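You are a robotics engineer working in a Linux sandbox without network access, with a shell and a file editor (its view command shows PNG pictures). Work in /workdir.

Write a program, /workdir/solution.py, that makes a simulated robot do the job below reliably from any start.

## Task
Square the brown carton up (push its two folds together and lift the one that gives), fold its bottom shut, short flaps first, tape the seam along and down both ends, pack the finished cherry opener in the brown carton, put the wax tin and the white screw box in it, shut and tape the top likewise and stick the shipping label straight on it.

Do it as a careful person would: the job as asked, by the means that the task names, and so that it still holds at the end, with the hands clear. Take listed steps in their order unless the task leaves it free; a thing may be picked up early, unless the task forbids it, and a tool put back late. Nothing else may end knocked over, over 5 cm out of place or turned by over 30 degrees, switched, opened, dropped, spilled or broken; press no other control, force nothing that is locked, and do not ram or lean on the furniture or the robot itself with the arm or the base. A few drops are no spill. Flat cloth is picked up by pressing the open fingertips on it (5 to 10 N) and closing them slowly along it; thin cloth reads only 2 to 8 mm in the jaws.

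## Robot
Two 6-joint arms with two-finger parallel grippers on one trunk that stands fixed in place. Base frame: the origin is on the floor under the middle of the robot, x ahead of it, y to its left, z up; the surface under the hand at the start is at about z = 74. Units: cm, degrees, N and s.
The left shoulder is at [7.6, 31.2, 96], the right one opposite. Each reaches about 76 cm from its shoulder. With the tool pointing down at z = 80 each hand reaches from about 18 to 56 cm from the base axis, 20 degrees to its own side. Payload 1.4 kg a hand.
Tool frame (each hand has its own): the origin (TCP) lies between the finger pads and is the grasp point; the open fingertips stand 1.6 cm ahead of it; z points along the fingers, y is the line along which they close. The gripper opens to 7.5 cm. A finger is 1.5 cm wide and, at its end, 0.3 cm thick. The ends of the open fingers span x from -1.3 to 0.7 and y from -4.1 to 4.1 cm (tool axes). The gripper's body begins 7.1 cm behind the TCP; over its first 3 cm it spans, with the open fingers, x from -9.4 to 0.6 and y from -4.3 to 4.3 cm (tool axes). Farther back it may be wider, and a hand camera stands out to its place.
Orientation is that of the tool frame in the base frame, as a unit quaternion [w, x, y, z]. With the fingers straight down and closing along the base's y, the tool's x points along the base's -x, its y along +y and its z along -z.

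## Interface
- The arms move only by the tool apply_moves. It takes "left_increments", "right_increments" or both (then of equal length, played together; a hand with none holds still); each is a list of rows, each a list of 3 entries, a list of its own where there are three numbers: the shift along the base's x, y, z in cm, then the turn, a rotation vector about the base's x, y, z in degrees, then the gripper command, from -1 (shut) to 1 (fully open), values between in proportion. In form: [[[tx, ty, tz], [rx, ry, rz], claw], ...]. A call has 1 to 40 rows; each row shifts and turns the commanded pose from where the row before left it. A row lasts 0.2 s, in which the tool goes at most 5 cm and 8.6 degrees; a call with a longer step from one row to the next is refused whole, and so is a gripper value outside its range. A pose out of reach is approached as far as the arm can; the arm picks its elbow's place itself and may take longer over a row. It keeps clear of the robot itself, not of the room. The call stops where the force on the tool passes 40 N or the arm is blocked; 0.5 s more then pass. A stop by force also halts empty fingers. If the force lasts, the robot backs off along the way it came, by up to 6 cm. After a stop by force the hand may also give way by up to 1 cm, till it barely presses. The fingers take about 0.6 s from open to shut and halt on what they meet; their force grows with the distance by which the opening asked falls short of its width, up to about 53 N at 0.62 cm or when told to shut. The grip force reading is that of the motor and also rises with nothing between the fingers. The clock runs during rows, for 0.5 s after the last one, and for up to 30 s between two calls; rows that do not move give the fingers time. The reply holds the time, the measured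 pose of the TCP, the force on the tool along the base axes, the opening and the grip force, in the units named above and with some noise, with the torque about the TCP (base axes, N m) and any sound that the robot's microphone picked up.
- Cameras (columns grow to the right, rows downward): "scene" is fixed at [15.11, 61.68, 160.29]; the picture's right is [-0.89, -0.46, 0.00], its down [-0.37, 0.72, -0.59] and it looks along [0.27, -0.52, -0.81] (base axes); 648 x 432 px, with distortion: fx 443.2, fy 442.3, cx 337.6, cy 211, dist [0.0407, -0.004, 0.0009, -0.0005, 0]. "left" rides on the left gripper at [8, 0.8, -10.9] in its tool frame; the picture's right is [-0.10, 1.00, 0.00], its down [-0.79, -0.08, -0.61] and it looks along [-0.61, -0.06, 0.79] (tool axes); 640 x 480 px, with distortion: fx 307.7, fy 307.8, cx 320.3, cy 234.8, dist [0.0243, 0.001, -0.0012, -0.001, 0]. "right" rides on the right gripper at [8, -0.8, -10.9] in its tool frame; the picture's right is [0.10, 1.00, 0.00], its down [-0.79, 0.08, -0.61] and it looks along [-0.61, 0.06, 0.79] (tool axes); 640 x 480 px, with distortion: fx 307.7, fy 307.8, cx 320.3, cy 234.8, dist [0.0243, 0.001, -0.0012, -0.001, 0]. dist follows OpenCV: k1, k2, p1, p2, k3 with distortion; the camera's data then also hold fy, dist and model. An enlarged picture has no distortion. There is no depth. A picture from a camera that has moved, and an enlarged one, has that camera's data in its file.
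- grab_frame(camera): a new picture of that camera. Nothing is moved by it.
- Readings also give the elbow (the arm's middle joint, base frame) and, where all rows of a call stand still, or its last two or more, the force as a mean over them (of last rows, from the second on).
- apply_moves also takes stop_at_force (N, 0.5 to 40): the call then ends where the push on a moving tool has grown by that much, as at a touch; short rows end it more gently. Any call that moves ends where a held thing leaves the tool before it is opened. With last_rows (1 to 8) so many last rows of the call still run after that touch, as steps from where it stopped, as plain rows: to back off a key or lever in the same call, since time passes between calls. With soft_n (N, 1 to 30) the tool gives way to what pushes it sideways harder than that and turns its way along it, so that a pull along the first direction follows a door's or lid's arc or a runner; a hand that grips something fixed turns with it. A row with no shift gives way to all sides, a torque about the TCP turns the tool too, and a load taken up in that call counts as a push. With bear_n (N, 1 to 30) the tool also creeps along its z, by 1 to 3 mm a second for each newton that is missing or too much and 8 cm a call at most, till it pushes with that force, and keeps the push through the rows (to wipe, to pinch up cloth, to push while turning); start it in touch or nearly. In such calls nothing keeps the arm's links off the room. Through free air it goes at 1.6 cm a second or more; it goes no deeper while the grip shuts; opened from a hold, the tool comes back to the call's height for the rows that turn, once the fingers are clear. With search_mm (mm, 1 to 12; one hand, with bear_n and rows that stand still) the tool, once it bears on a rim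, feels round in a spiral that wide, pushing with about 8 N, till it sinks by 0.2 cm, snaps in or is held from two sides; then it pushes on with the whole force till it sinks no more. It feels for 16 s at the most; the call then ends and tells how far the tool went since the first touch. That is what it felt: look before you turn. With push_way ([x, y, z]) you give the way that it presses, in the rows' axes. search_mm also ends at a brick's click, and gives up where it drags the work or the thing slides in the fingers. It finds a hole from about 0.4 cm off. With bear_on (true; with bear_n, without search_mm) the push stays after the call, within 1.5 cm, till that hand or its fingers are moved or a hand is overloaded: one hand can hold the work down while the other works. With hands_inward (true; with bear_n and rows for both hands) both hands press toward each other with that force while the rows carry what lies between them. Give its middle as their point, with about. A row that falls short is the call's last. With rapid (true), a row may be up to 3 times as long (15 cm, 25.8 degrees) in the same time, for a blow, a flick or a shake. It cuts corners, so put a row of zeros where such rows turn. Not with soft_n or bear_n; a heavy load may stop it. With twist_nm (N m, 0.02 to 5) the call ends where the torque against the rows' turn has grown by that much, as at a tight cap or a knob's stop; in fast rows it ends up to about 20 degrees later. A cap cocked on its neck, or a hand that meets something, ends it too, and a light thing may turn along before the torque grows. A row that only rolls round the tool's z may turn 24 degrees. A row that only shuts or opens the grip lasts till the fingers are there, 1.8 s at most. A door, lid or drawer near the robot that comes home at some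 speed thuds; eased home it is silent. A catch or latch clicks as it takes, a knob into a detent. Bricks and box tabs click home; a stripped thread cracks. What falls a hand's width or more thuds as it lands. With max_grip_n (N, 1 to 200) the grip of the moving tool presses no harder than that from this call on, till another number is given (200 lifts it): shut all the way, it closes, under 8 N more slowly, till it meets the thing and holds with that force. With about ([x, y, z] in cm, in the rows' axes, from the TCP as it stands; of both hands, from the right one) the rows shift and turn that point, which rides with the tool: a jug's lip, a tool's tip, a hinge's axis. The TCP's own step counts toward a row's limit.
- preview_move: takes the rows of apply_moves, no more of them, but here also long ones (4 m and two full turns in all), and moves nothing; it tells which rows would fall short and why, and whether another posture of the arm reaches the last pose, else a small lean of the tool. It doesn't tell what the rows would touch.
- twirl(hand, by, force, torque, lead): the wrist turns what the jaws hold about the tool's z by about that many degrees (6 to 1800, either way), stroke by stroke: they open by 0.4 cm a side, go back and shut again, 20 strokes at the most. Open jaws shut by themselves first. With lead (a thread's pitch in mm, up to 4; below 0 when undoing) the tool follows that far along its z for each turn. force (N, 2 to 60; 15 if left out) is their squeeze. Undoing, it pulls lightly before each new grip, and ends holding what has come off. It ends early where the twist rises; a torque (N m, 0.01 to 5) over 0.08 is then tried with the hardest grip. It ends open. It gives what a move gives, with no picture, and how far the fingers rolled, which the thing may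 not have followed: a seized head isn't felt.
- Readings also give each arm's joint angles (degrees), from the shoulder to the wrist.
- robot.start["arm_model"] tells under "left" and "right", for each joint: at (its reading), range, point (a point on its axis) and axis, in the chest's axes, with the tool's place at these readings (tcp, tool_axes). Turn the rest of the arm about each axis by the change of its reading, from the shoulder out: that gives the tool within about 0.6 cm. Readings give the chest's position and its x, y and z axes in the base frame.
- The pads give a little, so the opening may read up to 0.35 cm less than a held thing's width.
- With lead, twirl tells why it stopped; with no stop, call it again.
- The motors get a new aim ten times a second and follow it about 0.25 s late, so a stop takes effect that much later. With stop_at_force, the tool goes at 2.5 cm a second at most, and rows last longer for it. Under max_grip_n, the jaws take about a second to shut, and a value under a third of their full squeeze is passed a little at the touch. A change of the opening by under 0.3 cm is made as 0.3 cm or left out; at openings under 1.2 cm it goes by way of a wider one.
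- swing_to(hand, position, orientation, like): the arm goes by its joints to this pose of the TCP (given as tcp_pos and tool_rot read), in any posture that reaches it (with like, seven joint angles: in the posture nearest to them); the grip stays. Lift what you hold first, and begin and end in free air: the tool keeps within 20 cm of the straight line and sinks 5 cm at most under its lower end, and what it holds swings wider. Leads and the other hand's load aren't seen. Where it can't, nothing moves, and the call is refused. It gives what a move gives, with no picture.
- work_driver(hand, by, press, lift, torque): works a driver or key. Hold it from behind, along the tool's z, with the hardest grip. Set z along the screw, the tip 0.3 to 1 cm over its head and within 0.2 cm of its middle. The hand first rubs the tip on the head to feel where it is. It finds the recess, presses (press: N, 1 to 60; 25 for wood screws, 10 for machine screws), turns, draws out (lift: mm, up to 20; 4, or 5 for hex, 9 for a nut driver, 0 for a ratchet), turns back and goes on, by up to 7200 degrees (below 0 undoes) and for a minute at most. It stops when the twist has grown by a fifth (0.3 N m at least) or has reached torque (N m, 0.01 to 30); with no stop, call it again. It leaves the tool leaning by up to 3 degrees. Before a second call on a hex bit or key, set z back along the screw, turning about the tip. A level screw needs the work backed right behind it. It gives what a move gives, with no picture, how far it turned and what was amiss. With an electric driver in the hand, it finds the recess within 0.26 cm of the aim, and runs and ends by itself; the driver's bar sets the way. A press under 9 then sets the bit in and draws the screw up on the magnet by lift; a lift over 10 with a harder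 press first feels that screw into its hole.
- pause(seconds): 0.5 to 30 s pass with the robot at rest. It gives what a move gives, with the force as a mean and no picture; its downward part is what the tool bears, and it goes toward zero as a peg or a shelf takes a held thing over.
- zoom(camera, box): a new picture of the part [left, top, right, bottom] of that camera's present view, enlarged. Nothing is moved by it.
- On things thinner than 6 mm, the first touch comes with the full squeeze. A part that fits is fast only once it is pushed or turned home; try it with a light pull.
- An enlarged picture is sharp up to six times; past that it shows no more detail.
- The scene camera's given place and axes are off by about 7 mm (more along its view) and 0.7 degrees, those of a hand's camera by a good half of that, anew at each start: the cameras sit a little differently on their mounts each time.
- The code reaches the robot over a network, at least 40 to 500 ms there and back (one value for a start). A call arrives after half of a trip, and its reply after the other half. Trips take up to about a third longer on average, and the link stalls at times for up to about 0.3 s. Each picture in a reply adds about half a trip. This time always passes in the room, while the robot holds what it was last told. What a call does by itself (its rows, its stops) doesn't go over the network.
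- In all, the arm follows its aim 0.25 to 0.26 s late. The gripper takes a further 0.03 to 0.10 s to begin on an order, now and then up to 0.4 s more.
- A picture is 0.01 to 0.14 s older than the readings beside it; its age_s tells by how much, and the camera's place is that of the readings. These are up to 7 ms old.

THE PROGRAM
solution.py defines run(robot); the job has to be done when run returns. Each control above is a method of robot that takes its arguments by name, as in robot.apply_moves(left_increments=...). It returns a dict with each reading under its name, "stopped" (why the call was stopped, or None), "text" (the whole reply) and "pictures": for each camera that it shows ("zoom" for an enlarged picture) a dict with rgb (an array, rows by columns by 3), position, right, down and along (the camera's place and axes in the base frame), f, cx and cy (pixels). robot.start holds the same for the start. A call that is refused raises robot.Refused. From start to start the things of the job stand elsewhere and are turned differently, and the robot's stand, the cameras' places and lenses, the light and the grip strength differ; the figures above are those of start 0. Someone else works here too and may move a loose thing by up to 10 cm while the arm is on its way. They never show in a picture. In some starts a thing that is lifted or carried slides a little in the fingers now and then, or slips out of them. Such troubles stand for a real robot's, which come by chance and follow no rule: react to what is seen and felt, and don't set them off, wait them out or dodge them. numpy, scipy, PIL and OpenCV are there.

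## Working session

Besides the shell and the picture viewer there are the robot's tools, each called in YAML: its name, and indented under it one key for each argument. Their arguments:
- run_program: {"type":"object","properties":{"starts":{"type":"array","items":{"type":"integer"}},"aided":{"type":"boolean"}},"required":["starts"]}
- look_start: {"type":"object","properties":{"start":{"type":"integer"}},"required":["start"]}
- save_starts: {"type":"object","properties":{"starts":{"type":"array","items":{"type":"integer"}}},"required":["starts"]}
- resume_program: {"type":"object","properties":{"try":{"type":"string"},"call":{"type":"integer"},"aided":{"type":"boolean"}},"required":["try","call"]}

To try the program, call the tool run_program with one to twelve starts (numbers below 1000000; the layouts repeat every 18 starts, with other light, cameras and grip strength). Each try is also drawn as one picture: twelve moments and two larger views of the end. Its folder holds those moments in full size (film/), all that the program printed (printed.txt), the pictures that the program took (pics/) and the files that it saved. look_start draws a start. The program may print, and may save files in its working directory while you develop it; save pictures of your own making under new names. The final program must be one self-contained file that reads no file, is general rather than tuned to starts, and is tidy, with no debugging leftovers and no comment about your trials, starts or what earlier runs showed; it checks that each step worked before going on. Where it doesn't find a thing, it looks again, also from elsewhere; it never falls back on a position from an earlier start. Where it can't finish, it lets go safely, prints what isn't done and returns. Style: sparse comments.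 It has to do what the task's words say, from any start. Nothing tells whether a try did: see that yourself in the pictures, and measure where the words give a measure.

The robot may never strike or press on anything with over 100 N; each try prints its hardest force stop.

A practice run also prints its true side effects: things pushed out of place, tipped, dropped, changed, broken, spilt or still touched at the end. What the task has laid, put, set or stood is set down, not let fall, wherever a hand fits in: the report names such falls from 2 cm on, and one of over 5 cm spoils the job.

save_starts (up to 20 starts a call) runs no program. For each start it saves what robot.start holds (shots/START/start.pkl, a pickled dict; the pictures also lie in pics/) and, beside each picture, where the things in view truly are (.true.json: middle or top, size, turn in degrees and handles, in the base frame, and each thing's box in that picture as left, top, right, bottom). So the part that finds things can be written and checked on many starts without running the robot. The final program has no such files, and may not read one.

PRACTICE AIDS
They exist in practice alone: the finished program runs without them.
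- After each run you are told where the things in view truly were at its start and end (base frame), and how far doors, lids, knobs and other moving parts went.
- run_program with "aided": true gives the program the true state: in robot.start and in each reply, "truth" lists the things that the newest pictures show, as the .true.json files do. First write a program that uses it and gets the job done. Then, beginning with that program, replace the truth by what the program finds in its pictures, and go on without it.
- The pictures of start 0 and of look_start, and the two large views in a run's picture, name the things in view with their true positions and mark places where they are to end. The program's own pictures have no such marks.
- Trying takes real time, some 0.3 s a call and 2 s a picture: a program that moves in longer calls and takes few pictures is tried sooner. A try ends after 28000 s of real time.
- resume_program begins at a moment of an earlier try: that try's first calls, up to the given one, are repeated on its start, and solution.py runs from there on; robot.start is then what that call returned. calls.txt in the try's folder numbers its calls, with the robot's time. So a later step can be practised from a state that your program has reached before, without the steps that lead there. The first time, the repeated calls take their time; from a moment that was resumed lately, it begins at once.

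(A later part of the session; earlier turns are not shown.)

View /workdir/dev/m.png

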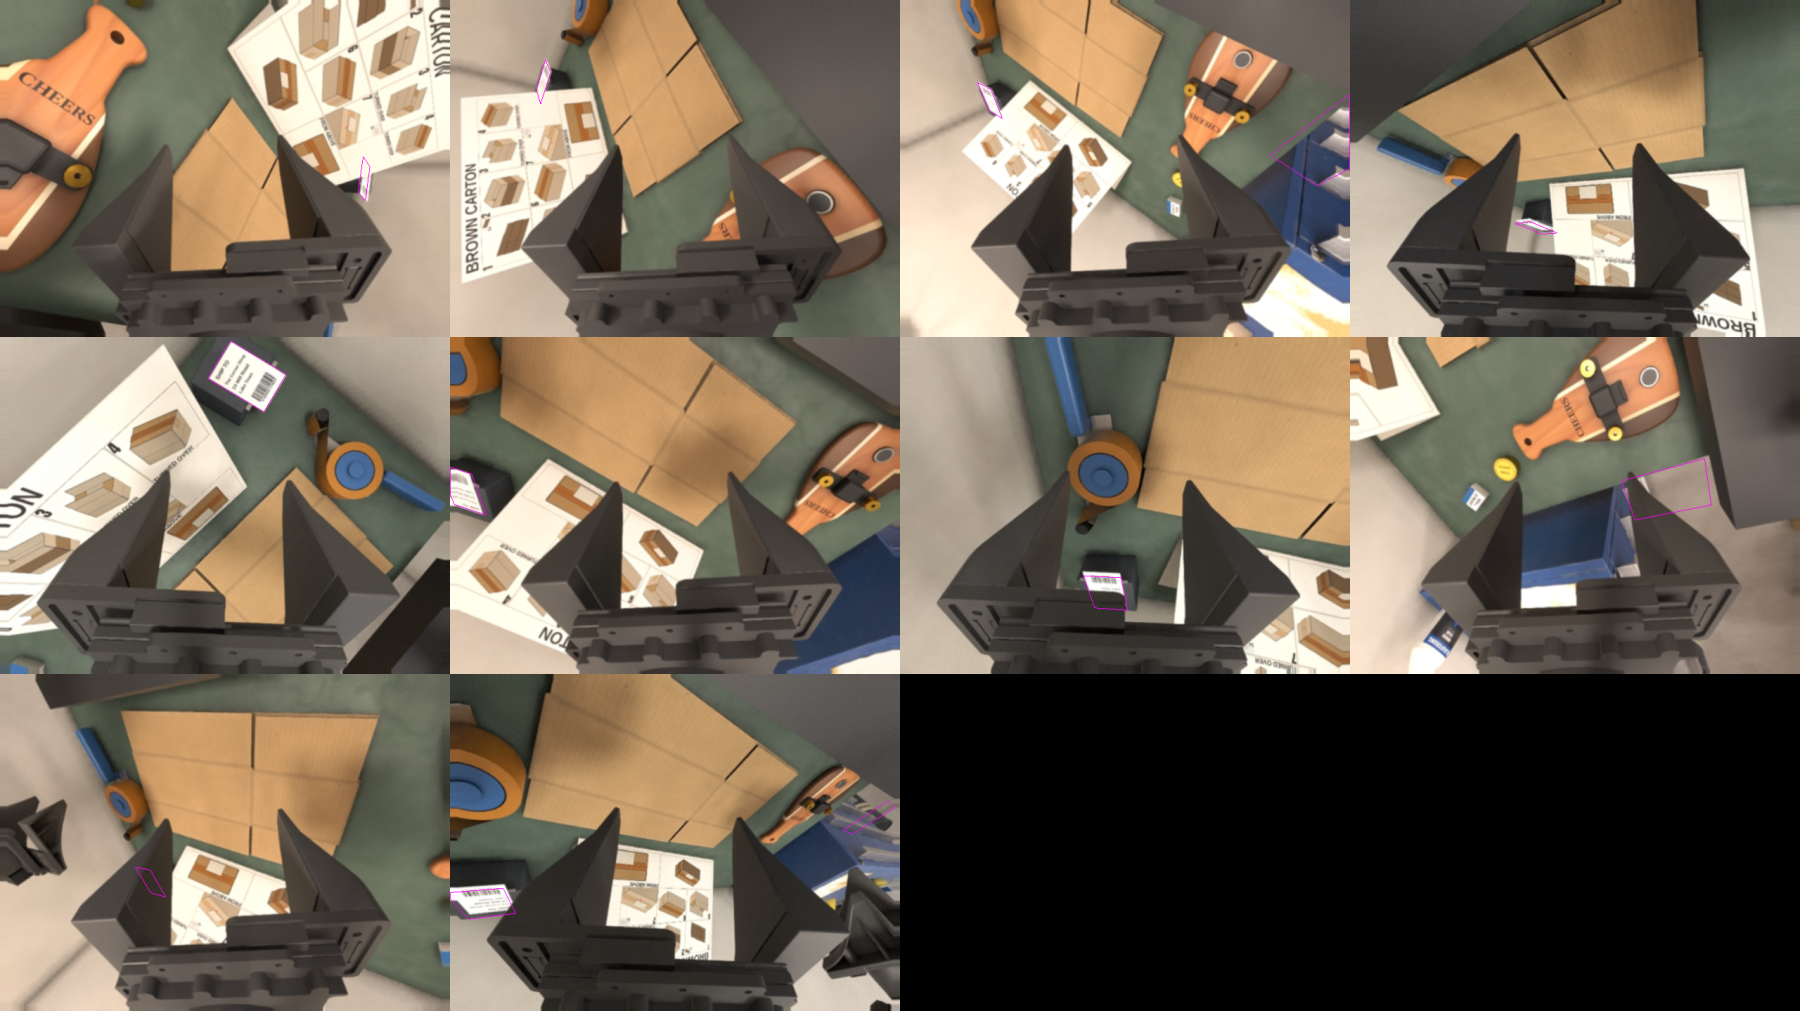

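```bash
cd /workdir && wc -l src/*.py && cat src/10_geo.py src/20_arms.py
```

```text
   145 src/10_geo.py
   382 src/20_arms.py
   181 src/30_vision.py
   106 src/40_things.py
   186 src/50_eyes.py
   369 src/60_carton.py
   150 src/70_hands.py
   214 src/75_tape.py
   120 src/80_pack.py
    83 src/85_label.py
    73 src/90_job.py
  2009 total
"""Squares, packs, tapes and labels a carton. Units: cm, degrees, N. Poses are 4x4 matrices or stacks of them."""
import re
import time
from collections import namedtuple
from contextlib import suppress

import cv2
import numpy as np
from numpy.linalg import inv, norm
from scipy.spatial.transform import Rotation


class Trouble(Exception):
    """A step went wrong."""


class Slipped(Trouble):
    """A held thing left the fingers."""


# ---------------------------------------------------------------- geometry

EX, EY, EZ = np.eye(3)
HERE = np.eye(4)


def vec(*parts):
    return np.stack(np.broadcast_arrays(*parts), -1).astype(float)


def unit(v):
    return v / (norm(v, axis=-1, keepdims=True) + 1e-12)


def ramp(x, low, high):
    return np.clip((x - low) / (high - low), 0, 1)


def sincos(angle):
    return np.sin(np.radians(angle)), np.cos(np.radians(angle))


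def grid(*ranges):
    return [a.ravel().astype(float) for a in np.meshgrid(*ranges, indexing="ij")]


def at(x=0, y=0, z=0):
    p = vec(x, y, z)
    T = np.zeros(p.shape[:-1] + (4, 4)) + HERE
    T[..., :3, 3] = p
    return T


def turn_in_plane(i, j, angle):
    s, c = sincos(angle)
    T = np.zeros(np.shape(angle) + (4, 4)) + HERE
    T[..., i, i], T[..., j, j], T[..., j, i], T[..., i, j] = c, c, s, -s
    return T


def rx(angle):
    return turn_in_plane(1, 2, angle)


def ry(angle):
    return turn_in_plane(2, 0, angle)


def rz(angle):
    return turn_in_plane(0, 1, angle)


def turn(rotvec):
    T = np.zeros(np.shape(rotvec)[:-1] + (4, 4)) + HERE
    T[..., :3, :3] = Rotation.from_rotvec(np.radians(rotvec)).as_matrix()
    return T


def rotvec(T):
    return np.degrees(Rotation.from_matrix(T[..., :3, :3]).as_rotvec())


def pos(T):
    return T[..., :3, 3]


def yaw(T):
    return np.degrees(np.arctan2(-T[..., 0, 1], T[..., 1, 1]))


def along(T, vectors):
    return vectors @ np.swapaxes(T[..., :3, :3], -1, -2)


def apply(T, points):
    return along(T, points) + (pos(T) if np.ndim(points) == 1 else pos(T)[..., None, :])


def between(A, B, shares):
    T = turn(np.outer(shares, rotvec(B @ inv(A)))) @ A
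    T[:, :3, 3] = pos(A) + np.outer(shares, pos(B) - pos(A))
    return T


Solid = namedtuple("Solid", "frame corners edges")


def prism(outline, low, high, frame=HERE):
    n = len(outline)
    rims = [(k + i, k + (i + 1) % n) for k in (0, n) for i in range(n)]
    corners = np.array([[*p, z] for z in (low, high) for p in outline], float)
    return Solid(frame, corners, np.array(rims + [(i, i + n) for i in range(n)]))


def block(xs, ys, zs, frame=HERE):
    return prism([(xs[0], ys[0]), (xs[1], ys[0]), (xs[1], ys[1]), (xs[0], ys[1])], *zs, frame)


def drum(x, y, radius, low, high, sides=20):
    return prism(vec(*sincos(np.arange(sides) * 360 / sides)) * radius + (x, y), low, high)


def placed(T, solids):
    return [Solid(T @ s.frame, s.corners, s.edges) for s in solids]


def corners(solids):
    return np.vstack([apply(s.frame, s.corners) for s in solids])


def distance(points, solid):
    """Signed distance to the solid's bounding box."""
    low, high = solid.corners.min(0), solid.corners.max(0)
    d = np.abs((points - pos(solid.frame)) @ solid.frame[:3, :3] - (low + high) / 2) - (high - low) / 2
    deepest = np.maximum(np.maximum(d[..., 0], d[..., 1]), d[..., 2])
    return np.sqrt(np.maximum(d, 0) ** 2 @ np.ones(3)) + np.minimum(deepest, 0)


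def behind(points, eye, solid):
    """Whether the solid's bounding box hides each point from the eye."""
    points, eye = apply(inv(solid.frame), points), apply(inv(solid.frame), eye)
    cuts = np.array([(bound - points) / (eye - points + 1e-9) for bound in (solid.corners.min(0), solid.corners.max(0))])
    return np.maximum(cuts.min(0).max(-1), 0.02) < cuts.max(0).min(-1)


# ---------------------------------------------------------------- arms

JOINT_LOW = vec(-148, -88, 18, -88, -88, -118)
JOINT_HIGH = vec(148, 118, 175, 88, 88, 118)
JOINT_AXES = (2, 1, 1, 1, 2, 0)
JOINT_GIVE = np.degrees(1 / vec(80, 80, 80, 10, 10, 10))  # degrees per N m
UNREAD_GIVE = vec(0.1, 0.1, 0.1, 0.1, 0.1, 0.1)  # flex behind the motors, as a share of their own
MOST_SAG = 4.6
MOST_DROOP = 5.0  # a hand that truly ends a call much farther from its command counts as blocked, unless it pushes hard
OPEN = 7.5
DOWN = ry(180)
TIP = vec(-0.3, 0, 1.6)
BY_TIP = at(*-TIP)

# Balls (x, y, z, radius) that cover the links, by the link's number.
LINK_BALLS = {
    1: np.array([(0, 0, 0, 5), (0, 0, 7, 4.5), (0, 0, 13, 4.5), (0, 0, 20, 4.5), (0, 0, 26.4, 5)]),
    2: np.array([(4, 0, 5, 4.5), (10, 0, 6, 4), (15, 0, 6, 4), (20, 0, 6, 4)]),
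    3: np.array([(0, 0, 0, 4.8), (4, 0, 3, 4.3), (7.4, 0, 6, 4.5)]),
}
BODY_BALLS = np.array([(-4.4, 0, -16.6, 4.5), (-4.4, 0, -12, 3.6), (-2, 2.3, -8.3, 2.8), (-2, -2.3, -8.3, 2.8), (-6.8, 2.3, -8.3, 2.8),
                       (-6.8, -2.3, -8.3, 2.8), (8.3, 0, -12, 2.2), (5, 0, -12.7, 1.5), (2.2, 0, -12.7, 1.5)])
FINGER_BALLS = np.array([(0.3, 0.1, 1.2, 0.4), (-0.9, 0.1, 1.2, 0.4), (0, 0.2, -0.6, 0.7), (-1.6, 0.2, -0.8, 0.7),
                         (-0.5, 0.7, -2.6, 1.2), (-2.8, 0.7, -3, 1.2), (-1, 1.2, -5, 1.7), (-4.8, 1.2, -5.4, 1.7),
                         (-8, 1.4, -6.8, 1.7)])
UPPER_ARM, FOREARM_END, CAMERA_BALL, BARE_ARM = 5, 12, 18, 39

Load = namedtuple("Load", "name pose weight centre balls")


def hand_balls(width):
    return np.vstack([BODY_BALLS] + [(FINGER_BALLS + (0, width / 2, 0, 0)) * (1, s, 1, 1) for s in (1, -1)])


def links(side, q):
    """The frames of the six links and of the tool."""
    q = np.moveaxis(q, -1, 0)
    frames = [at(6, 30 * side, 96) @ rz(q[0])]
    for step in (at(2) @ ry(q[1]), at(z=26.4) @ ry(q[2] - 90), at(24.5, 0, 6) @ ry(q[3]),
                 at(7.4) @ rz(q[4]), rx(q[5]), ry(90) @ at(4.4, 0, 16.63)):
        frames.append(frames[-1] @ step)
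    return frames


def joints(side, T):
    """Joint angles for a tool pose, and how much farther the arm could stretch."""
    wrist = apply(T, vec(-4.4, 0, -16.63)) - vec(6, 30 * side, 96)
    swing = np.arctan2(wrist[..., 1], wrist[..., 0])
    M = rz(-np.degrees(swing)) @ T @ ry(-90)
    pitch = np.arctan2(-M[..., 2, 0], M[..., 0, 0])
    out = norm(wrist[..., :2], axis=-1) - 2 - 7.4 * np.cos(pitch)
    up = wrist[..., 2] + 7.4 * np.sin(pitch)
    a, b, d = 26.4, np.hypot(24.5, 6), np.hypot(out, up)
    shoulder = np.arctan2(out, up) - np.arccos(np.clip((a * a + d * d - b * b) / (2 * a * d), -1, 1))
    elbow = np.pi - np.arccos(np.clip((a * a + b * b - d * d) / (2 * a * b), -1, 1)) + np.arctan2(6, 24.5)
    return np.degrees(vec(swing, shoulder, elbow, pitch - shoulder - elbow + np.pi / 2,
                          np.arcsin(np.clip(M[..., 1, 0], -1, 1)), np.arctan2(-M[..., 1, 2], M[..., 1, 1]))), a + b - d


class Arm:
    """One arm. Poses and angles are the true ones: the readings corrected by the calibration."""

    def __init__(self, name, reply):
        self.name, self.side = name, 1 if name == "left" else -1
        self.offset, self.base = np.zeros(6), HERE
        self.trim, self.width, self.load, self.idle = np.zeros(6), OPEN, None, False
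        self.sent, self.most_droop = None, MOST_DROOP
        self.read(reply)
        self.relax()

    def read(self, reply):
        w, *xyz = reply[self.name + "_tool_rot"]
        self.read_pose = at(*reply[self.name + "_tcp_pos"])
        self.read_pose[:3, :3] = Rotation.from_quat([*xyz, w]).as_matrix()
        self.opening = reply[self.name + "_opening"]
        motors = joints(self.side, self.read_pose)[0]
        if self.sent is None:
            self.sent = links(self.side, motors + (self.opening > 1.4) * self.carrying(motors) * JOINT_GIVE)[-1]
        self.lag = joints(self.side, self.sent)[0] - motors
        self.raw = motors - UNREAD_GIVE * self.lag

    def relax(self):
        self.goal, self.push, self.point = self.pose, np.zeros(3), TIP

    @property
    def q(self):
        return self.raw + self.offset

    @property
    def pose(self):
        return self.tool(self.q)

    def tool(self, q):
        return self.base @ links(self.side, q)[-1]

    def solve(self, T, push=0 * EZ, point=TIP):
        """Joint angles for a pose and their margin to the limits, below 0 if it is out of reach."""
        q, spare = joints(self.side, inv(self.base) @ T)
        motors = np.array([q - self.offset, self.motors(q, push, point)])
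        return q, np.minimum(np.minimum(motors - JOINT_LOW, JOINT_HIGH - motors).min((0, -1)), 6 * spare)

    def levers(self, q, point):
        """Joint torques per newton at a point of the tool."""
        frames = links(self.side, q)
        p = apply(frames[-1], point)
        return np.stack([np.cross(F[..., :3, k], p - pos(F)) / 100 for F, k in zip(frames, JOINT_AXES)], -2)

    def carrying(self, q):
        if not self.load:
            return 0
        return self.levers(q, apply(self.load.pose, self.load.centre))[..., 2] * self.load.weight

    def motors(self, q, push, point):
        """The angles to ask for, so that the soft joints stand at q while the hand pushes."""
        torque = (self.levers(q, point) * push[..., None, :]).sum(-1) if push.any() else 0
        return q - self.offset + (torque + self.carrying(q)) * JOINT_GIVE * (1 + UNREAD_GIVE)

    def sag(self, q):
        return norm(pos(self.tool(q + self.carrying(q) * JOINT_GIVE) - self.tool(q)), axis=-1) if self.load else 0

    def command(self, q, push):
        return links(self.side, np.clip(self.motors(q, push, self.point) + self.trim, JOINT_LOW + 0.5, JOINT_HIGH - 0.5))[-1]

    def eased(self, q):
        """The command to end a call on, with a light push let off as far as MOST_SAG needs."""
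        commands = self.command(q + np.zeros((11, 1)), np.outer(np.linspace(1, 0, 11), self.push))
        far = norm(pos(commands - links(self.side, q - self.offset)[-1]), axis=1) > MOST_SAG - 0.7
        return commands[far[:-1].sum() * (norm(self.push) < 12)]

    def overshoot(self, command):
        """Where to dwell before a call's last row, so that the laden hand droops little as the call ends."""
        q = joints(self.side, command)[0]
        droop = pos(command - self.tool(2 * q + self.offset - self.motors(q + self.offset, self.push, self.point)))
        return at(z=np.clip(1.5 * (droop[2] - self.most_droop), 0, 4.8)) @ command

    def felt(self):
        """The push that the joints' lag shows."""
        weight = 1 / vec(0.5, 0.8, 0.8, 0.08, 0.08, 0.08)
        torque = self.lag / JOINT_GIVE - self.carrying(self.q)
        return np.linalg.lstsq(self.levers(self.q, self.point) * weight[:, None], torque * weight, rcond=None)[0]

    def balls(self, q, width=None):
        frames = links(self.side, q)
        parts = [*LINK_BALLS.items(), (6, hand_balls(self.width if width is None else width))]
        if self.load:
            parts.append((6, np.c_[apply(self.load.pose, self.load.balls[:, :3]), self.load.balls[:, 3]]))
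        centres = np.concatenate([apply(frames[k], b[:, :3]) for k, b in parts], -2) + pos(self.base)
        return centres, np.concatenate([b[:, 3] for _, b in parts])

    def aimed_balls(self, poses, push):
        """Where a pushing arm is told to be, which is what the robot keeps clear of itself."""
        return self.balls(self.motors(self.solve(poses)[0], push, TIP) + self.offset, 0)

    def way(self, poses, push=(0, 0, 0), point=None):
        """A straight way through poses, pushing at a point of the tool."""
        poses = np.reshape(poses, (-1, 4, 4))
        push = np.reshape(push, (-1, 3))
        count = max(len(poses), len(push))
        return self, poses * np.ones((count, 1, 1)), push * np.ones((count, 1)), self.point if point is None else point


def ball_gap(a, radii_a, b, radii_b):
    squares = (a ** 2).sum(-1)[..., None] + (b ** 2).sum(-1)[..., None, :] - 2 * a @ np.swapaxes(b, -1, -2)
    return (np.sqrt(np.abs(squares)) - radii_a[:, None] - radii_b).min((-1, -2))


def merit_of(rating):
    return np.minimum(rating, 4 * rating - 1)


PLATFORM = block((-12, 16), (-40.5, 40.5), (81, 89))
MAST_RADIUS = 4


class Motion:
    """Moves the arms round whatever self.room holds."""

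    def __init__(self, robot):
        self.robot = robot
        self.arms = self.left, self.right = Arm("left", robot.start), Arm("right", robot.start)
        self.room = {}
        self.heard = ""
        self.random = np.random.RandomState(0)

    def other(self, arm):
        return self.right if arm is self.left else self.left

    def take(self, reply):
        """Read a reply; raise if the call ended early."""
        short = re.findall(r"(left|right) hand out of reach", reply["text"])
        self.heard += " " + str(reply.get("heard", ""))
        for arm in self.arms:
            if reply["stopped"] or arm.name in short:
                arm.sent = None
            if f"({arm.name} hand): the arm was blocked" in (reply["stopped"] or ""):
                arm.most_droop -= 0.8
            arm.read(reply)
        if reply["stopped"] or short:
            for arm in self.arms:
                arm.relax()
            why = reply["stopped"] or "a pose was out of reach"
            raise (Slipped if "left the tool" in why else Trouble)(why)

    def pause(self, seconds):
        self.take(self.robot.pause(seconds=seconds))

    def anchor(self, arm):
        """Set the commanded pose anew, since a stop leaves it only roughly known."""
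        aim = arm.command(arm.q, 0 * EZ)
        with suppress(self.robot.Refused):
            reply = self.robot.swing_to(hand=arm.name, position=pos(aim).tolist(),
                                        orientation=np.roll(Rotation.from_matrix(aim[:3, :3]).as_quat(), 1).tolist())
            arm.sent = aim
            self.take(reply)

    def send(self, commands, lead=4.9, batch=37, **options):
        """Play each arm's commanded poses together, in rows no longer than the robot takes."""
        paths = {arm: np.concatenate([[arm.sent], poses]) for arm, poses in commands.items()}
        parts = np.max([np.maximum(norm(np.diff(pos(P), axis=0), axis=1) / 4.9, norm(rotvec(P[1:] @ inv(P[:-1])), axis=1) / 8.5)
                        for P in paths.values()], 0)
        parts = np.r_[parts[0] * max(4.9 / lead, 1), parts[1:]].astype(int) + 1
        paths = {arm: np.concatenate([P[:1]] + [between(A, B, np.arange(1, n + 1) / n) for A, B, n in zip(P, P[1:], parts)])
                 for arm, P in paths.items()}
        laden = any(arm.load and arm.load.weight > 2 for arm in paths)
        for first in range(0, parts.sum(), batch):
            rows = {}
            for arm, P in paths.items():
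                P = P[first:first + batch + 1]
                if laden:
                    P = np.array([*P, *[arm.overshoot(P[-1])] * 2, P[-1]])
                steps = zip(np.diff(pos(P), axis=0).tolist(), rotvec(P[1:] @ inv(P[:-1])).tolist())
                rows[arm.name + "_increments"] = [[*step, float(2 * arm.width / OPEN - 1)] for step in steps]
            reply = self.robot.apply_moves(**rows, **options)
            played = max(map(int, re.findall(r"hand out of reach.*?row (\d+)", reply["text"])), default=batch)
            for arm, P in paths.items():
                arm.sent = P[first:first + played + 1][-1]
            self.take(reply)

    def move(self, *ways, step=2.0, spin=6.0, **options):
        """Follow straight ways with one hand, or with both in step."""
        count = max(len(w[1]) for w in ways)
        stations = np.arange(count + 1)
        paths = [(arm, np.concatenate([[arm.goal], P])[np.minimum(stations, len(P))],
                  np.vstack([arm.push, F])[np.minimum(stations, len(P))], point) for arm, P, F, point in ways]
        parts = np.max([np.max([norm(np.diff(apply(P, point), axis=0), axis=1) / step, norm(np.diff(F, axis=0), axis=1) / (3 * step),
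                                norm(rotvec(P[1:] @ inv(P[:-1])), axis=1) / spin], 0) for _, P, F, point in paths], 0).astype(int) + 1
        shares = [np.arange(1, n + 1) / n for n in parts]
        commands = {}
        for arm, P, F, point in paths:
            q, margin = arm.solve(np.concatenate([between(A, B, s) for A, B, s in zip(P, P[1:], shares)]))
            if margin.min() < -6:
                raise Trouble(f"the {arm.name} hand cannot reach its way")
            arm.point = point
            commands[arm] = arm.command(q, np.vstack([a + np.outer(s, b - a) for a, b, s in zip(F, F[1:], shares)]))
        for arm, P, F, _ in paths:
            arm.goal, arm.push = P[-1], F[-1]
        if any(arm.push.any() for arm in commands):
            commands = {arm: np.array([*P, P[-1], arm.eased(arm.solve(arm.goal)[0])]) for arm, P in commands.items()}
        self.send(commands, 1.5 * step, **options)

    def shift(self, arm, by, **options):
        self.move(arm.way(at(*by) @ arm.goal), **options)

    def settle(self, *arms, within=0.25):
        """Trim away what friction leaves between the hands and their goals."""
        for _ in range(3):
            misses = {arm: norm(apply(arm.pose - arm.goal, arm.point)) for arm in arms}
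            late = [arm for arm in arms if misses[arm] > within]
            if not late:
                return
            for arm in late:
                if misses[arm] > 1 and norm(arm.felt() - arm.push) > 11:
                    raise Trouble(f"the {arm.name} hand meets something")
                arm.trim = arm.trim + 0.7 * np.clip(arm.solve(arm.goal)[0] - arm.q, -1.5, 1.5)
            self.move(*[arm.way(arm.goal, arm.push) for arm in late])

    def grip(self, arm, width, force=None):
        arm.width = width
        self.move(arm.way(arm.goal, arm.push), **({"max_grip_n": force} if force else {}))

    def clearance(self, arm, q, skip=(), width=None, touch=()):
        """The least gap between the arm at q and all else; its fingertips and load may touch the things named."""
        centres, radii = arm.balls(q, arm.opening if width is None and arm.load else width)
        wrist = centres[..., FOREARM_END, 1::-1] - (30 * arm.side, 6)  # the arm whirls round if this nears the shoulder's axis
        gaps = [(norm(centres[..., :2], axis=-1) - radii - MAST_RADIUS).min(-1), (wrist * vec(*sincos(q[..., 0]))).sum(-1) - 3,
                (distance(centres, PLATFORM) - radii)[..., UPPER_ARM:].min(-1), distance(centres[..., CAMERA_BALL, :], PLATFORM) - 3.8,
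                ball_gap(centres[..., FOREARM_END:, :], radii[FOREARM_END:], centres[..., :UPPER_ARM, :], radii[:UPPER_ARM])]
        other = self.other(arm)
        if "arms" not in skip:
            gaps.append(ball_gap(centres, radii, *other.balls(other.q, other.opening)))
        spared = np.where((radii < 1) | (np.arange(len(radii)) >= BARE_ARM), -99, radii)
        gaps += [(distance(centres, solid) - (spared if name in touch else radii)).min(-1)
                 for name, solids in self.room.items() if name not in skip for solid in solids]
        return np.min(gaps, 0)

    def rate(self, arm, poses, room=2.5, push=0 * EZ, point=TIP, **how):
        """How comfortably the arm stands at each pose: 1 at best, below 0 where it cannot."""
        q, margin = arm.solve(poses, push, point)
        rating = np.asarray(np.minimum(margin / 12, np.minimum(MOST_SAG - arm.sag(q), 1)))
        near = rating > -0.5
        rating[near] = np.minimum(rating[near], self.clearance(arm, q[near], **how) / room)
        return rating

    def best(self, arm, ways, cost=0, **how):
        """The best of several ways, each a stack of poses: its rating and its number."""
        rating = self.rate(arm, ways, **how).reshape(len(ways), -1).min(1)
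        k = np.argmax(merit_of(rating) - cost)
        return rating[k], k

    def choose(self, arm, ways, cost=0, **how):
        rating, k = self.best(arm, ways, cost, **how)
        if rating < -0.2:
            raise Trouble(f"the {arm.name} hand has no room to work")
        return k

    def route(self, arm, goal, room=2.7):
        """Joint angles to pass on the way to a goal, found by growing a tree from each end."""
        width = arm.opening if arm.load else max(arm.width, arm.opening)
        ends = np.array([arm.solve(arm.goal)[0], goal])
        tight = self.clearance(arm, ends, width=width) - 0.3
        pace = vec(1, 1, 1, 0.7, 0.6, 0.5)

        def free(a, b):
            """For stacks of joint-space lines, the share of each that is free."""
            count = int(norm((b - a) * pace, axis=-1).max() / 3.5) + 2
            q = a[:, None] + (b - a)[:, None] * np.linspace(0, 1, count + 1)[1:, None]
            need = np.minimum((tight + 0.06 * norm((q[..., None, :] - ends) * pace, axis=-1)).min(-1), room)
            return np.cumprod(self.clearance(arm, q, width=width) >= need, 1).mean(1)

        if free(ends[:1], ends[1:])[0] == 1:
            return ends
        trees = [[[ends[0]]], [[ends[1]]]]
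        for attempt in range(30):
            grown, facing = trees[attempt % 2], trees[1 - attempt % 2]
            aims = ends[0] + np.outer(self.random.rand(30), ends[1] - ends[0])
            aims[:8] = grown[0][0]
            aims[:16] = arm.solve(at(*(7 * self.random.randn(16, 3) + 8 * EZ).T) @ arm.tool(aims[:16]))[0]
            aims[16:] += self.random.randn(14, 6) * (14 + attempt) / pace
            aims, room = np.clip(aims, JOINT_LOW + vec(8, 8, 25, 8, 8, 8), JOINT_HIGH - 8), 0.95 * room

            def nearest(tree, targets):
                tips = np.array([path[-1] for path in tree])
                k = norm((tips - targets[:, None]) * pace, axis=2).argmin(1)
                return [tree[i] for i in k], tips[k]

            stems, tips = nearest(grown, aims)
            shares = free(tips, aims)
            tips = tips + (aims - tips) * shares[:, None]
            new = [stem + [tip] for stem, tip in zip(stems, tips)]
            grown += [path for path, share in zip(new, shares) if share > 0]
            rests, meets = nearest(facing, tips)
            paths = [np.array(a + b[::-1]) for a, b, share in zip(new, rests, free(tips, meets)) if share == 1]
            if paths:
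                path = min(paths, key=lambda p: norm(np.diff(p, axis=0) * pace, axis=1).sum())
                return path[::-1] if attempt % 2 else path
        raise Trouble(f"the {arm.name} arm finds no free way")

    def travel(self, arm, way, width=None):
        """Go through free air to a pose, or to the start of a way; the other arm makes room for all of it if it is idle."""
        way = np.reshape(way, (-1, 4, 4))
        goals, margins = arm.solve(way)
        if margins[0] < -3:
            raise Trouble(f"the {arm.name} hand cannot reach its goal")
        other = self.other(arm)
        if ball_gap(*arm.balls(goals, width), *other.balls(other.q)).min() < 3 and other.idle:
            self.rest(other)
        arm.width, arm.idle = arm.width if width is None else width, False
        path = self.route(arm, goals[0])
        q = np.vstack([np.linspace(a, b, 60) for a, b in zip(path, path[1:])])
        P = arm.tool(q)
        rows = np.maximum(norm(np.diff(pos(P), axis=0), axis=1) / 4.5, norm(rotvec(P[1:] @ inv(P[:-1])), axis=1) / 7.8)
        rows = np.r_[0, np.cumsum(np.maximum(rows, np.abs(np.diff(q, axis=0)).max(1) / 9))]
        marks = np.r_[np.linspace(0, max(rows[-1] - 0.4, 0), int(rows[-1]) + 2)[1:], rows[-1]]
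        q = vec(*[np.interp(marks, rows, angles) for angles in q.T])
        arm.goal, arm.push, arm.point, arm.trim = way[0], np.zeros(3), TIP, np.zeros(6)
        self.send({arm: arm.command(q, np.zeros(3))})

    def rest(self, arm):
        """Draw the arm up and aside."""
        self.travel(arm, arm.tool(vec(5 + 5 * arm.side, -25, 95, 55, 0, 0)))
```

```bash
cd /workdir && cat src/30_vision.py src/40_things.py
```

```text
# ---------------------------------------------------------------- pictures

def hand_solids(opening):
    finger = np.array([(0.7, 0, 1.6), (-1.3, 0, 1.6), (-1.3, 0.4, 1.6), (0.7, 0.4, 1.6), (0.8, 0, -7.1),
                       (-9.4, 0, -7.1), (0.8, 2.8, -6.5), (0.8, 2.6, -4.5), (-4, 3, -5)]) + (0, opening / 2, 0)
    return [block((-9.5, 1.5), (-5.75, 5.75), (-14.7, -6.9))] + [Solid(HERE, finger * (1, s, 1), None) for s in (1, -1)]


class View:
    """An undistorted picture with the pose of its camera."""

    def __init__(self, picture, cast=(0, 0)):
        self.f, self.mid, self.cast = picture["f"], vec(picture["cx"], picture["cy"]), cast
        ideal = np.array([[self.f, 0, self.mid[0]], [0, self.f, self.mid[1]], [0, 0, 1]])
        lens = ideal.copy()
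        lens[1, 1] = picture.get("fy", self.f)
        height, width = picture["rgb"].shape[:2]
        u, v = cv2.initUndistortRectifyMap(lens, np.array(picture.get("dist", [0.0] * 5)), None, ideal, (width, height), cv2.CV_32F)
        rgb = cv2.remap(np.ascontiguousarray(picture["rgb"]), u, v, cv2.INTER_LINEAR, borderMode=cv2.BORDER_REPLICATE)
        self.rgb = cv2.GaussianBlur(rgb, (0, 0), 0.8)
        self.size = vec(width, height)
        self.hidden = self.rim = (u < 0) | (v < 0) | (u > width - 1) | (v > height - 1)
        ahead = unit(vec(*picture["along"]))
        down = unit(np.cross(ahead, picture["right"]))
        self.pose = at(*picture["position"])
        self.pose[:3, :3] = vec(np.cross(down, ahead), down, ahead)

    def tones(self):
        """Log ratios of red to green and of green to blue, and brightness."""
        r, g, b = cv2.split(np.log(self.rgb + np.float32(6)))
        return r - g - np.float32(self.cast[0]), g - b - np.float32(self.cast[1]), np.exp(np.maximum(np.maximum(r, g), b)) - 6

    def edges(self):
        light = np.log(self.rgb[..., 0] + np.float32(20))
        return ramp(cv2.morphologyEx(light, cv2.MORPH_GRADIENT, np.ones((5, 5))), 0.12, 0.24)

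    def project(self, points):
        d = (points - pos(self.pose)) @ self.pose[:3, :3]
        return self.mid + self.f * d[..., :2] / np.maximum(d[..., 2:], 1e-3)

    def ray(self, uv):
        xy = (uv - self.mid) / self.f
        return along(self.pose, vec(xy[..., 0], xy[..., 1], 1))

    def paint(self, solids, grow=0):
        mask = np.zeros(self.rim.shape, np.uint8)
        for solid in solids:
            points = corners([solid])
            depth = (points - pos(self.pose)) @ self.pose[:3, 2] - 1
            ahead, behind = points[depth > 0], points[depth <= 0]
            if len(ahead):
                share = depth[depth > 0][:, None] / (depth[depth > 0][:, None] - depth[depth <= 0])
                cuts = ahead[:, None] + (behind - ahead[:, None]) * share[..., None]
                uv = self.project(np.vstack([ahead, cuts.reshape(-1, 3)]))
                cv2.fillConvexPoly(mask, cv2.convexHull(np.round(uv * 8).astype(np.int32)), 1, shift=3)
        return (cv2.dilate(mask, np.ones((2 * grow + 1,) * 2, np.uint8)) if grow else mask) > 0

    def paint_balls(self, centres, radii):
        mask = np.zeros(self.rim.shape, np.uint8)
        depths = (centres - pos(self.pose)) @ self.pose[:3, 2]
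        for uv, radius, depth in zip(self.project(centres), radii, depths):
            if depth > radius:
                cv2.circle(mask, (int(uv[0]), int(uv[1])), int(self.f * radius / depth) + 4, 1, -1)
        return mask > 0


def sample(image, uv, outside=0.0):
    places = np.clip(uv, -9, 9999).astype(np.float32).reshape(-1, uv.shape[-2], 2)
    got = cv2.remap(np.asarray(image, np.float32), places, None, cv2.INTER_LINEAR, borderValue=outside)
    return got.reshape(uv.shape[:-1] + image.shape[2:])


def shown(views, colour, points):
    """For each point, how well the views that see it agree with a colour, and how many do see it."""
    total, count = 0, 0
    for view in views:
        uv = view.project(points)
        seen = sample(view.hidden, uv, 1.0) == 0
        total, count = total + seen * sample(colour(*view.tones()), uv), count + seen
    return total / np.maximum(count, 1), count


def outline(view, solids, pitch=6):
    """Points on the solids' common silhouette, as corner pairs and shares between them, with outward normals."""
    points = corners(solids)
    firsts = np.cumsum([0] + [len(s.corners) for s in solids])
    edges = np.vstack([s.edges + k for s, k in zip(solids, firsts)])
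    span = norm(np.diff(view.project(points)[edges], axis=1)[:, 0], axis=1)
    count = np.clip(np.round(span / pitch), span > 2.5, 80).astype(int)
    pairs = np.repeat(edges, count, axis=0)
    share = np.concatenate([(np.arange(n) + 0.5) / max(n, 1) for n in count])[:, None]
    a, b = points[pairs[:, 0]], points[pairs[:, 1]]
    marks = a + (b - a) * share
    uv = view.project(marks)
    normal = unit((view.project(marks + (b - a) * 1e-3) - uv)[:, ::-1] * (1, -1))
    if not len(uv):
        return pairs, share, normal
    one, other = sample(view.paint(solids), np.array([uv + 1.5 * normal, uv - 1.5 * normal]))
    keep = (np.abs(one - other) > 0.7) & ((marks - pos(view.pose)) @ view.pose[:3, 2] > 3)
    keep &= np.all((uv > 6) & (uv < view.size - 7), axis=1)
    return pairs[keep], share[keep], (normal * np.sign(other - one)[:, None])[keep]


def find_edges(view, score, uv, normal, reach):
    """How far along each normal the thing ends in the picture, whether it does, and whether that could be seen."""
    steps = np.arange(-reach - 4, reach + 5)
    lines = uv[:, None] + normal[:, None] * steps[:, None]
    inside, hidden = sample(score, lines) / 255, sample(view.hidden, lines, 1.0) > 0
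    k = np.arange(4, len(steps) - 4)
    drop = (inside[:, k - 2] + inside[:, k - 3] - inside[:, k + 2] - inside[:, k + 3]) / 2
    drop[hidden[:, k - 4] | hidden[:, k] | hidden[:, k + 4]] = 0
    change = norm(np.gradient(sample(view.rgb, lines), axis=1), axis=2)
    sharp = change[:, k] / (change[:, k] + 15)
    best = np.argmax((drop > 0.4) * (drop + sharp) * (1 - 0.35 * np.abs(steps[k]) / reach), axis=1)
    rows = np.arange(len(uv))
    near = k[best][:, None] + np.arange(-2, 3)
    weight = change[rows[:, None], near] ** 2 + 1e-6
    return (steps[near] * weight).sum(1) / weight.sum(1), drop[rows, best] > 0.4, ~hidden[:, reach:reach + 9].any(1)


def fit(views, model, guess, spread, reaches=(24, 14, 8, 4, 3), start=None):
    """Fit a model's silhouettes to pictures; model(x) gives solids by their colour and may move the cameras.

    Returns the parameters and the share of the visible outline that matches."""
    guess, spread = np.array(guess, float), np.array(spread, float)
    x = np.array(guess if start is None else start, float)
    free = np.flatnonzero(spread)
    scores = [(view, colour, (255 * colour(*view.tones())).astype(np.uint8)) for view in views for colour in model(x)]

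    def seen(x):
        points = {colour: corners(solids) for colour, solids in model(x).items()}
        return [view.project(points[colour][pairs[:, 0]] * (1 - share) + points[colour][pairs[:, 1]] * share)
                for (view, colour, _), (pairs, share, _) in zip(scores, marks)]

    def across(x):
        return np.concatenate([(uv * mark[2]).sum(1) for uv, mark in zip(seen(x), marks)])

    for reach in reaches:
        parts = model(x)
        marks = [outline(view, parts[colour]) for view, colour, _ in scores]
        found = [find_edges(view, score, uv, mark[2], reach)
                 for (view, _, score), uv, mark in zip(scores, seen(x), marks) if len(uv)]
        if not found:
            return x, 0.0
        gap, good, clear = (np.concatenate(part) for part in zip(*found))
        now = across(x)
        slope = np.column_stack([across(x + np.eye(len(x))[i] * spread[i] * 0.01) - now for i in free]) * 100
        step = np.zeros(len(free))
        for scale in (reach, reach / 2, reach / 4, reach / 4):
            weight = good / (1 + ((gap - slope @ step) / scale) ** 2) / (2 + reach / 2) ** 2
            step = np.linalg.solve(slope.T @ (slope * weight[:, None]) + np.eye(len(free)),
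                                   slope.T @ (weight * gap) - (x - guess)[free] / spread[free])
        x[free] += step * spread[free]
    size = norm(np.ptp(corners(sum(model(x).values(), [])), axis=0))
    return x, np.sum(good & (np.abs(gap - slope @ step) < 0.7 * reach)) / max(clear.sum(), 2 * size)


def search(views, colour, solids, height, xs, ys, yaws, taken=(), count=3, cell=0.5):
    """The likeliest places (x, y, yaw) of a shape whose section at this height has a colour."""
    X, Y = np.meshgrid(np.arange(*xs, cell), np.arange(*ys, cell))
    score, seen = shown(views, colour, vec(X, Y, height))
    for solid in taken:
        score[distance(vec(X, Y, np.c_[[0.5, 3]][..., None] + TABLE), solid).min(0) < 0.7] = 0
    plan = ((score - 0.4) * (seen > 0)).astype(np.float32)
    half = int(norm(corners(solids)[:, :2], axis=1).max() / cell) + 5
    matches = []
    for angle in yaws:
        shape = np.zeros((2 * half + 1,) * 2, np.float32)
        for solid in placed(rz(angle), solids):
            cv2.fillConvexPoly(shape, cv2.convexHull(np.round(corners([solid])[:, :2] / cell + half).astype(np.int32)), 1)
        ring = cv2.dilate(shape, np.ones((9, 9), np.uint8)) - cv2.dilate(shape, np.ones((3, 3), np.uint8))
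        matches.append(cv2.filter2D(plan, -1, shape / shape.sum() - 0.7 * ring / ring.sum(), borderType=cv2.BORDER_CONSTANT))
    best, angles = np.max(matches, 0), np.argmax(matches, 0)
    places = []
    for _ in range(count):
        k = best.argmax()
        places.append(vec(X.flat[k], Y.flat[k], yaws[angles.flat[k]]))
        best[np.hypot(X - X.flat[k], Y - Y.flat[k]) < 4] = -9
    return places


# ---------------------------------------------------------------- things

TABLE, TABLE_HALF = 74.0, vec(31.5, 47.3)
TABLE_TOP = block((-90, 150), (-150, 150), (0, TABLE))


def brown(red, yellow, bright):
    return ramp(red + yellow, 0.2, 0.36) * ramp(red, 0.0, 0.08) * ramp(bright, 25, 45)


def cherry(red, yellow, bright):
    return ramp(red, 0.24, 0.32) * ramp(red - 0.7 * yellow, 0, 0.06)


def green(red, yellow, bright):
    return ramp(-red, 0.03, 0.09) * ramp(yellow - red, 0.08, 0.16) * ramp(yellow, -0.08, 0)


def blue(red, yellow, bright):
    return ramp(-red - yellow, 0.25, 0.5) * ramp(-yellow, 0.05, 0.2)


def orange(red, yellow, bright):
    return ramp(yellow, 0.38, 0.5) * ramp(red, 0.16, 0.24)


def lemon(red, yellow, bright):
    return ramp(yellow - 2 * np.abs(red), 0.05, 0.25) * ramp(yellow, 0.25, 0.45)


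def white(red, yellow, bright):
    return ramp(-np.abs(red) - np.abs(yellow), -0.24, -0.14) * ramp(bright, 105, 165)


def white_or_blue(red, yellow, bright):
    return (1 - green(red, yellow, bright)) * ramp(-red - yellow, -0.25, -0.12) * ramp(bright + 60 * np.minimum(yellow, 0), 55, 85)


def on_table(x):
    return at(x[0], x[1], TABLE) @ rz(x[2])


BOARD, FLAT = 0.36, 2
LONG, WIDE, HIGH, FLAP = 30.0, 16.4, 12.1, 8.3
LYING = WIDE / 2 + BOARD


def carton_solids(shear=90, bottom=(0, 0, 0, 0), top=(0, 0, 0, 0)):
    """The carton about its middle, front wall toward -z, bottom toward -x. Flap angles: front, left, back, right."""
    wall, solids = at(0, (WIDE * sincos(shear)[1] - LONG) / 2, -WIDE / 2), []
    for i, (length, bend) in enumerate(((LONG, 180 - shear), (WIDE, shear)) * 2):
        half = HIGH / 2 - BOARD * (i % 2)
        solids.append(block((-HIGH / 2, HIGH / 2), (-0.1, length + 0.1), (-BOARD, 0), wall))
        for end, angles in ((-1, bottom), (1, top)):
            solids.append(block((0, end * FLAP), (0.15, length - 0.15), (-BOARD / 2, BOARD / 2),
                                wall @ at(end * half, 0, -BOARD / 2) @ ry(-end * angles[i])))
        wall = wall @ at(y=length) @ rx(bend)
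    return solids


# The gun lying on its side plate: the roller stands on the origin, the handle points toward -x.
GUN_RISE, HANDLE_Y, GUN_MIDDLE = 2.9, 3.45, vec(-14.1, 5.1, 0)
HANDLE = prism([(HANDLE_Y + y, GUN_RISE + z) for s in (1, -1) for y, z in s * vec([1.1, 0.7, -0.7, -1.1], [1.45, 1.85, 1.85, 1.45])],
               -29.4, -16.8, rz(90) @ rx(90))
ROLL, HUB, ROLLER = drum(-10.6, 5.95, 5.4, 0.5, 5.3), drum(-10.6, 5.95, 3.4, 5.3, 5.4), drum(0, 0, 1.2, 0.5, 5.3, 10)
CREST = prism([p[:2] for p in ROLL.corners[:20] if p[1] > 7.5], 0.5, 5.3)  # what the plate leaves in sight of the roll
LEADER = prism([(-6.3, 9.1), (-6.4, 9), (-1.1, -0.5), (-1, -0.4)], 0.5, 5.3)
# A dropped gun may point either way, and rest on its plate, its roller, its open side or its roll.
GUN_LAYS = [at(-23.1, HANDLE_Y, rise) @ rz(spin) @ ry(-pitch) @ rx(roll) @ at(23.1, -HANDLE_Y, -GUN_RISE)
            for roll, pitch, rise in ((0, 0, GUN_RISE), (90, 7, 1.9), (180, 0, 2.7), (270, 21, 3.3)) for spin in (0, 180)]

OPENER_SIDE = np.array([(-13.9, 3), (-13, 5.5), (-11, 6.6), (-8, 7.25), (-5, 7), (-2, 6.3), (1, 5.1), (3.5, 3.9),
                        (5.3, 2.55), (10, 2.45), (11.5, 3.3), (13, 3.1), (13.8, 2)])
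OPENER = [prism(np.vstack([part, part[::-1] * (1, -1)]), 0, 1.9) for part in (OPENER_SIDE[:9], OPENER_SIDE[8:10], OPENER_SIDE[9:])]
TRUCK = block((-6, -1), (-6.6, 6.6), (0, 4.1))
TIN_HIGH = 2.2
TIN, BOX = drum(0, 0, 2.5, 0, TIN_HIGH), block((-2.75, 2.75), (-2, 2), (0, 2))
LABEL_RISE = 7.5
LABEL = block((-5.7, 5.7), (-3.8, 3.8), (LABEL_RISE, LABEL_RISE + 0.02))

# looks: solids by colour; mark: what is searched for first, and at which height; bulk: what the arms keep off.
Kind = namedtuple("Kind", "looks mark yaws bulk")
KINDS = {
    "table": Kind({green: [block(*np.outer(TABLE_HALF, (-1, 1)), (-0.02, 0))]}, None, [0],
                  [block((-150, 60), (-90, -47.3), (-60, 150)), block((32, 60), (-90, 90), (-60, 150)),
                   block((-14, 60), (47.3, 120), (-60, 16.5)), block((12, 60), (49, 120), (0, 34))]),
    "leaflet": Kind({white: [block((0, 0.3), (-21, 21), (0, 29.7), ry(27))]}, (white, [block((0, 2.5), (-21, 21), (0, 1))], 0),
                    np.arange(-24, 25, 3), [block((0, 12), (-21, 21), (0, 29.7), ry(27))]),
    "gun": Kind({blue: [HANDLE, HUB], orange: [ROLL]}, (blue, [HANDLE, HUB], 4.8), np.arange(0, 360, 5),
                [HANDLE, block((-6, 1.2), (-1.2, 4), (0, 5.8))]
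                + [block((-5, 5), (-2.7, 2.7), (0, 5.4), at(-10.6, 5.95) @ rz(angle)) for angle in (0, 60, 120)]),
    "opener": Kind({brown: OPENER}, None, np.arange(0, 360, 6), OPENER + [TRUCK]),
    "tin": Kind({lemon: [TIN]}, None, [0], [TIN]),
    "label": Kind({white: [LABEL]}, None, np.arange(-60, 61, 6), [LABEL]),
    "box": Kind({white_or_blue: [BOX]}, (white_or_blue, [BOX], 1), np.arange(0, 180, 15), [BOX]),
}
FEEDER = block((-3.3, 8.5), (-6, 6), (0, LABEL_RISE))


def looks(name, pose):
    parts = KINDS[name].looks
    if name == "gun" and pose[2, 2] < 0.9:
        parts = {blue: [HANDLE], orange: [CREST if pose[2, 2] < -0.7 else ROLL]}
    return {colour: placed(pose, solids) for colour, solids in parts.items()}
```

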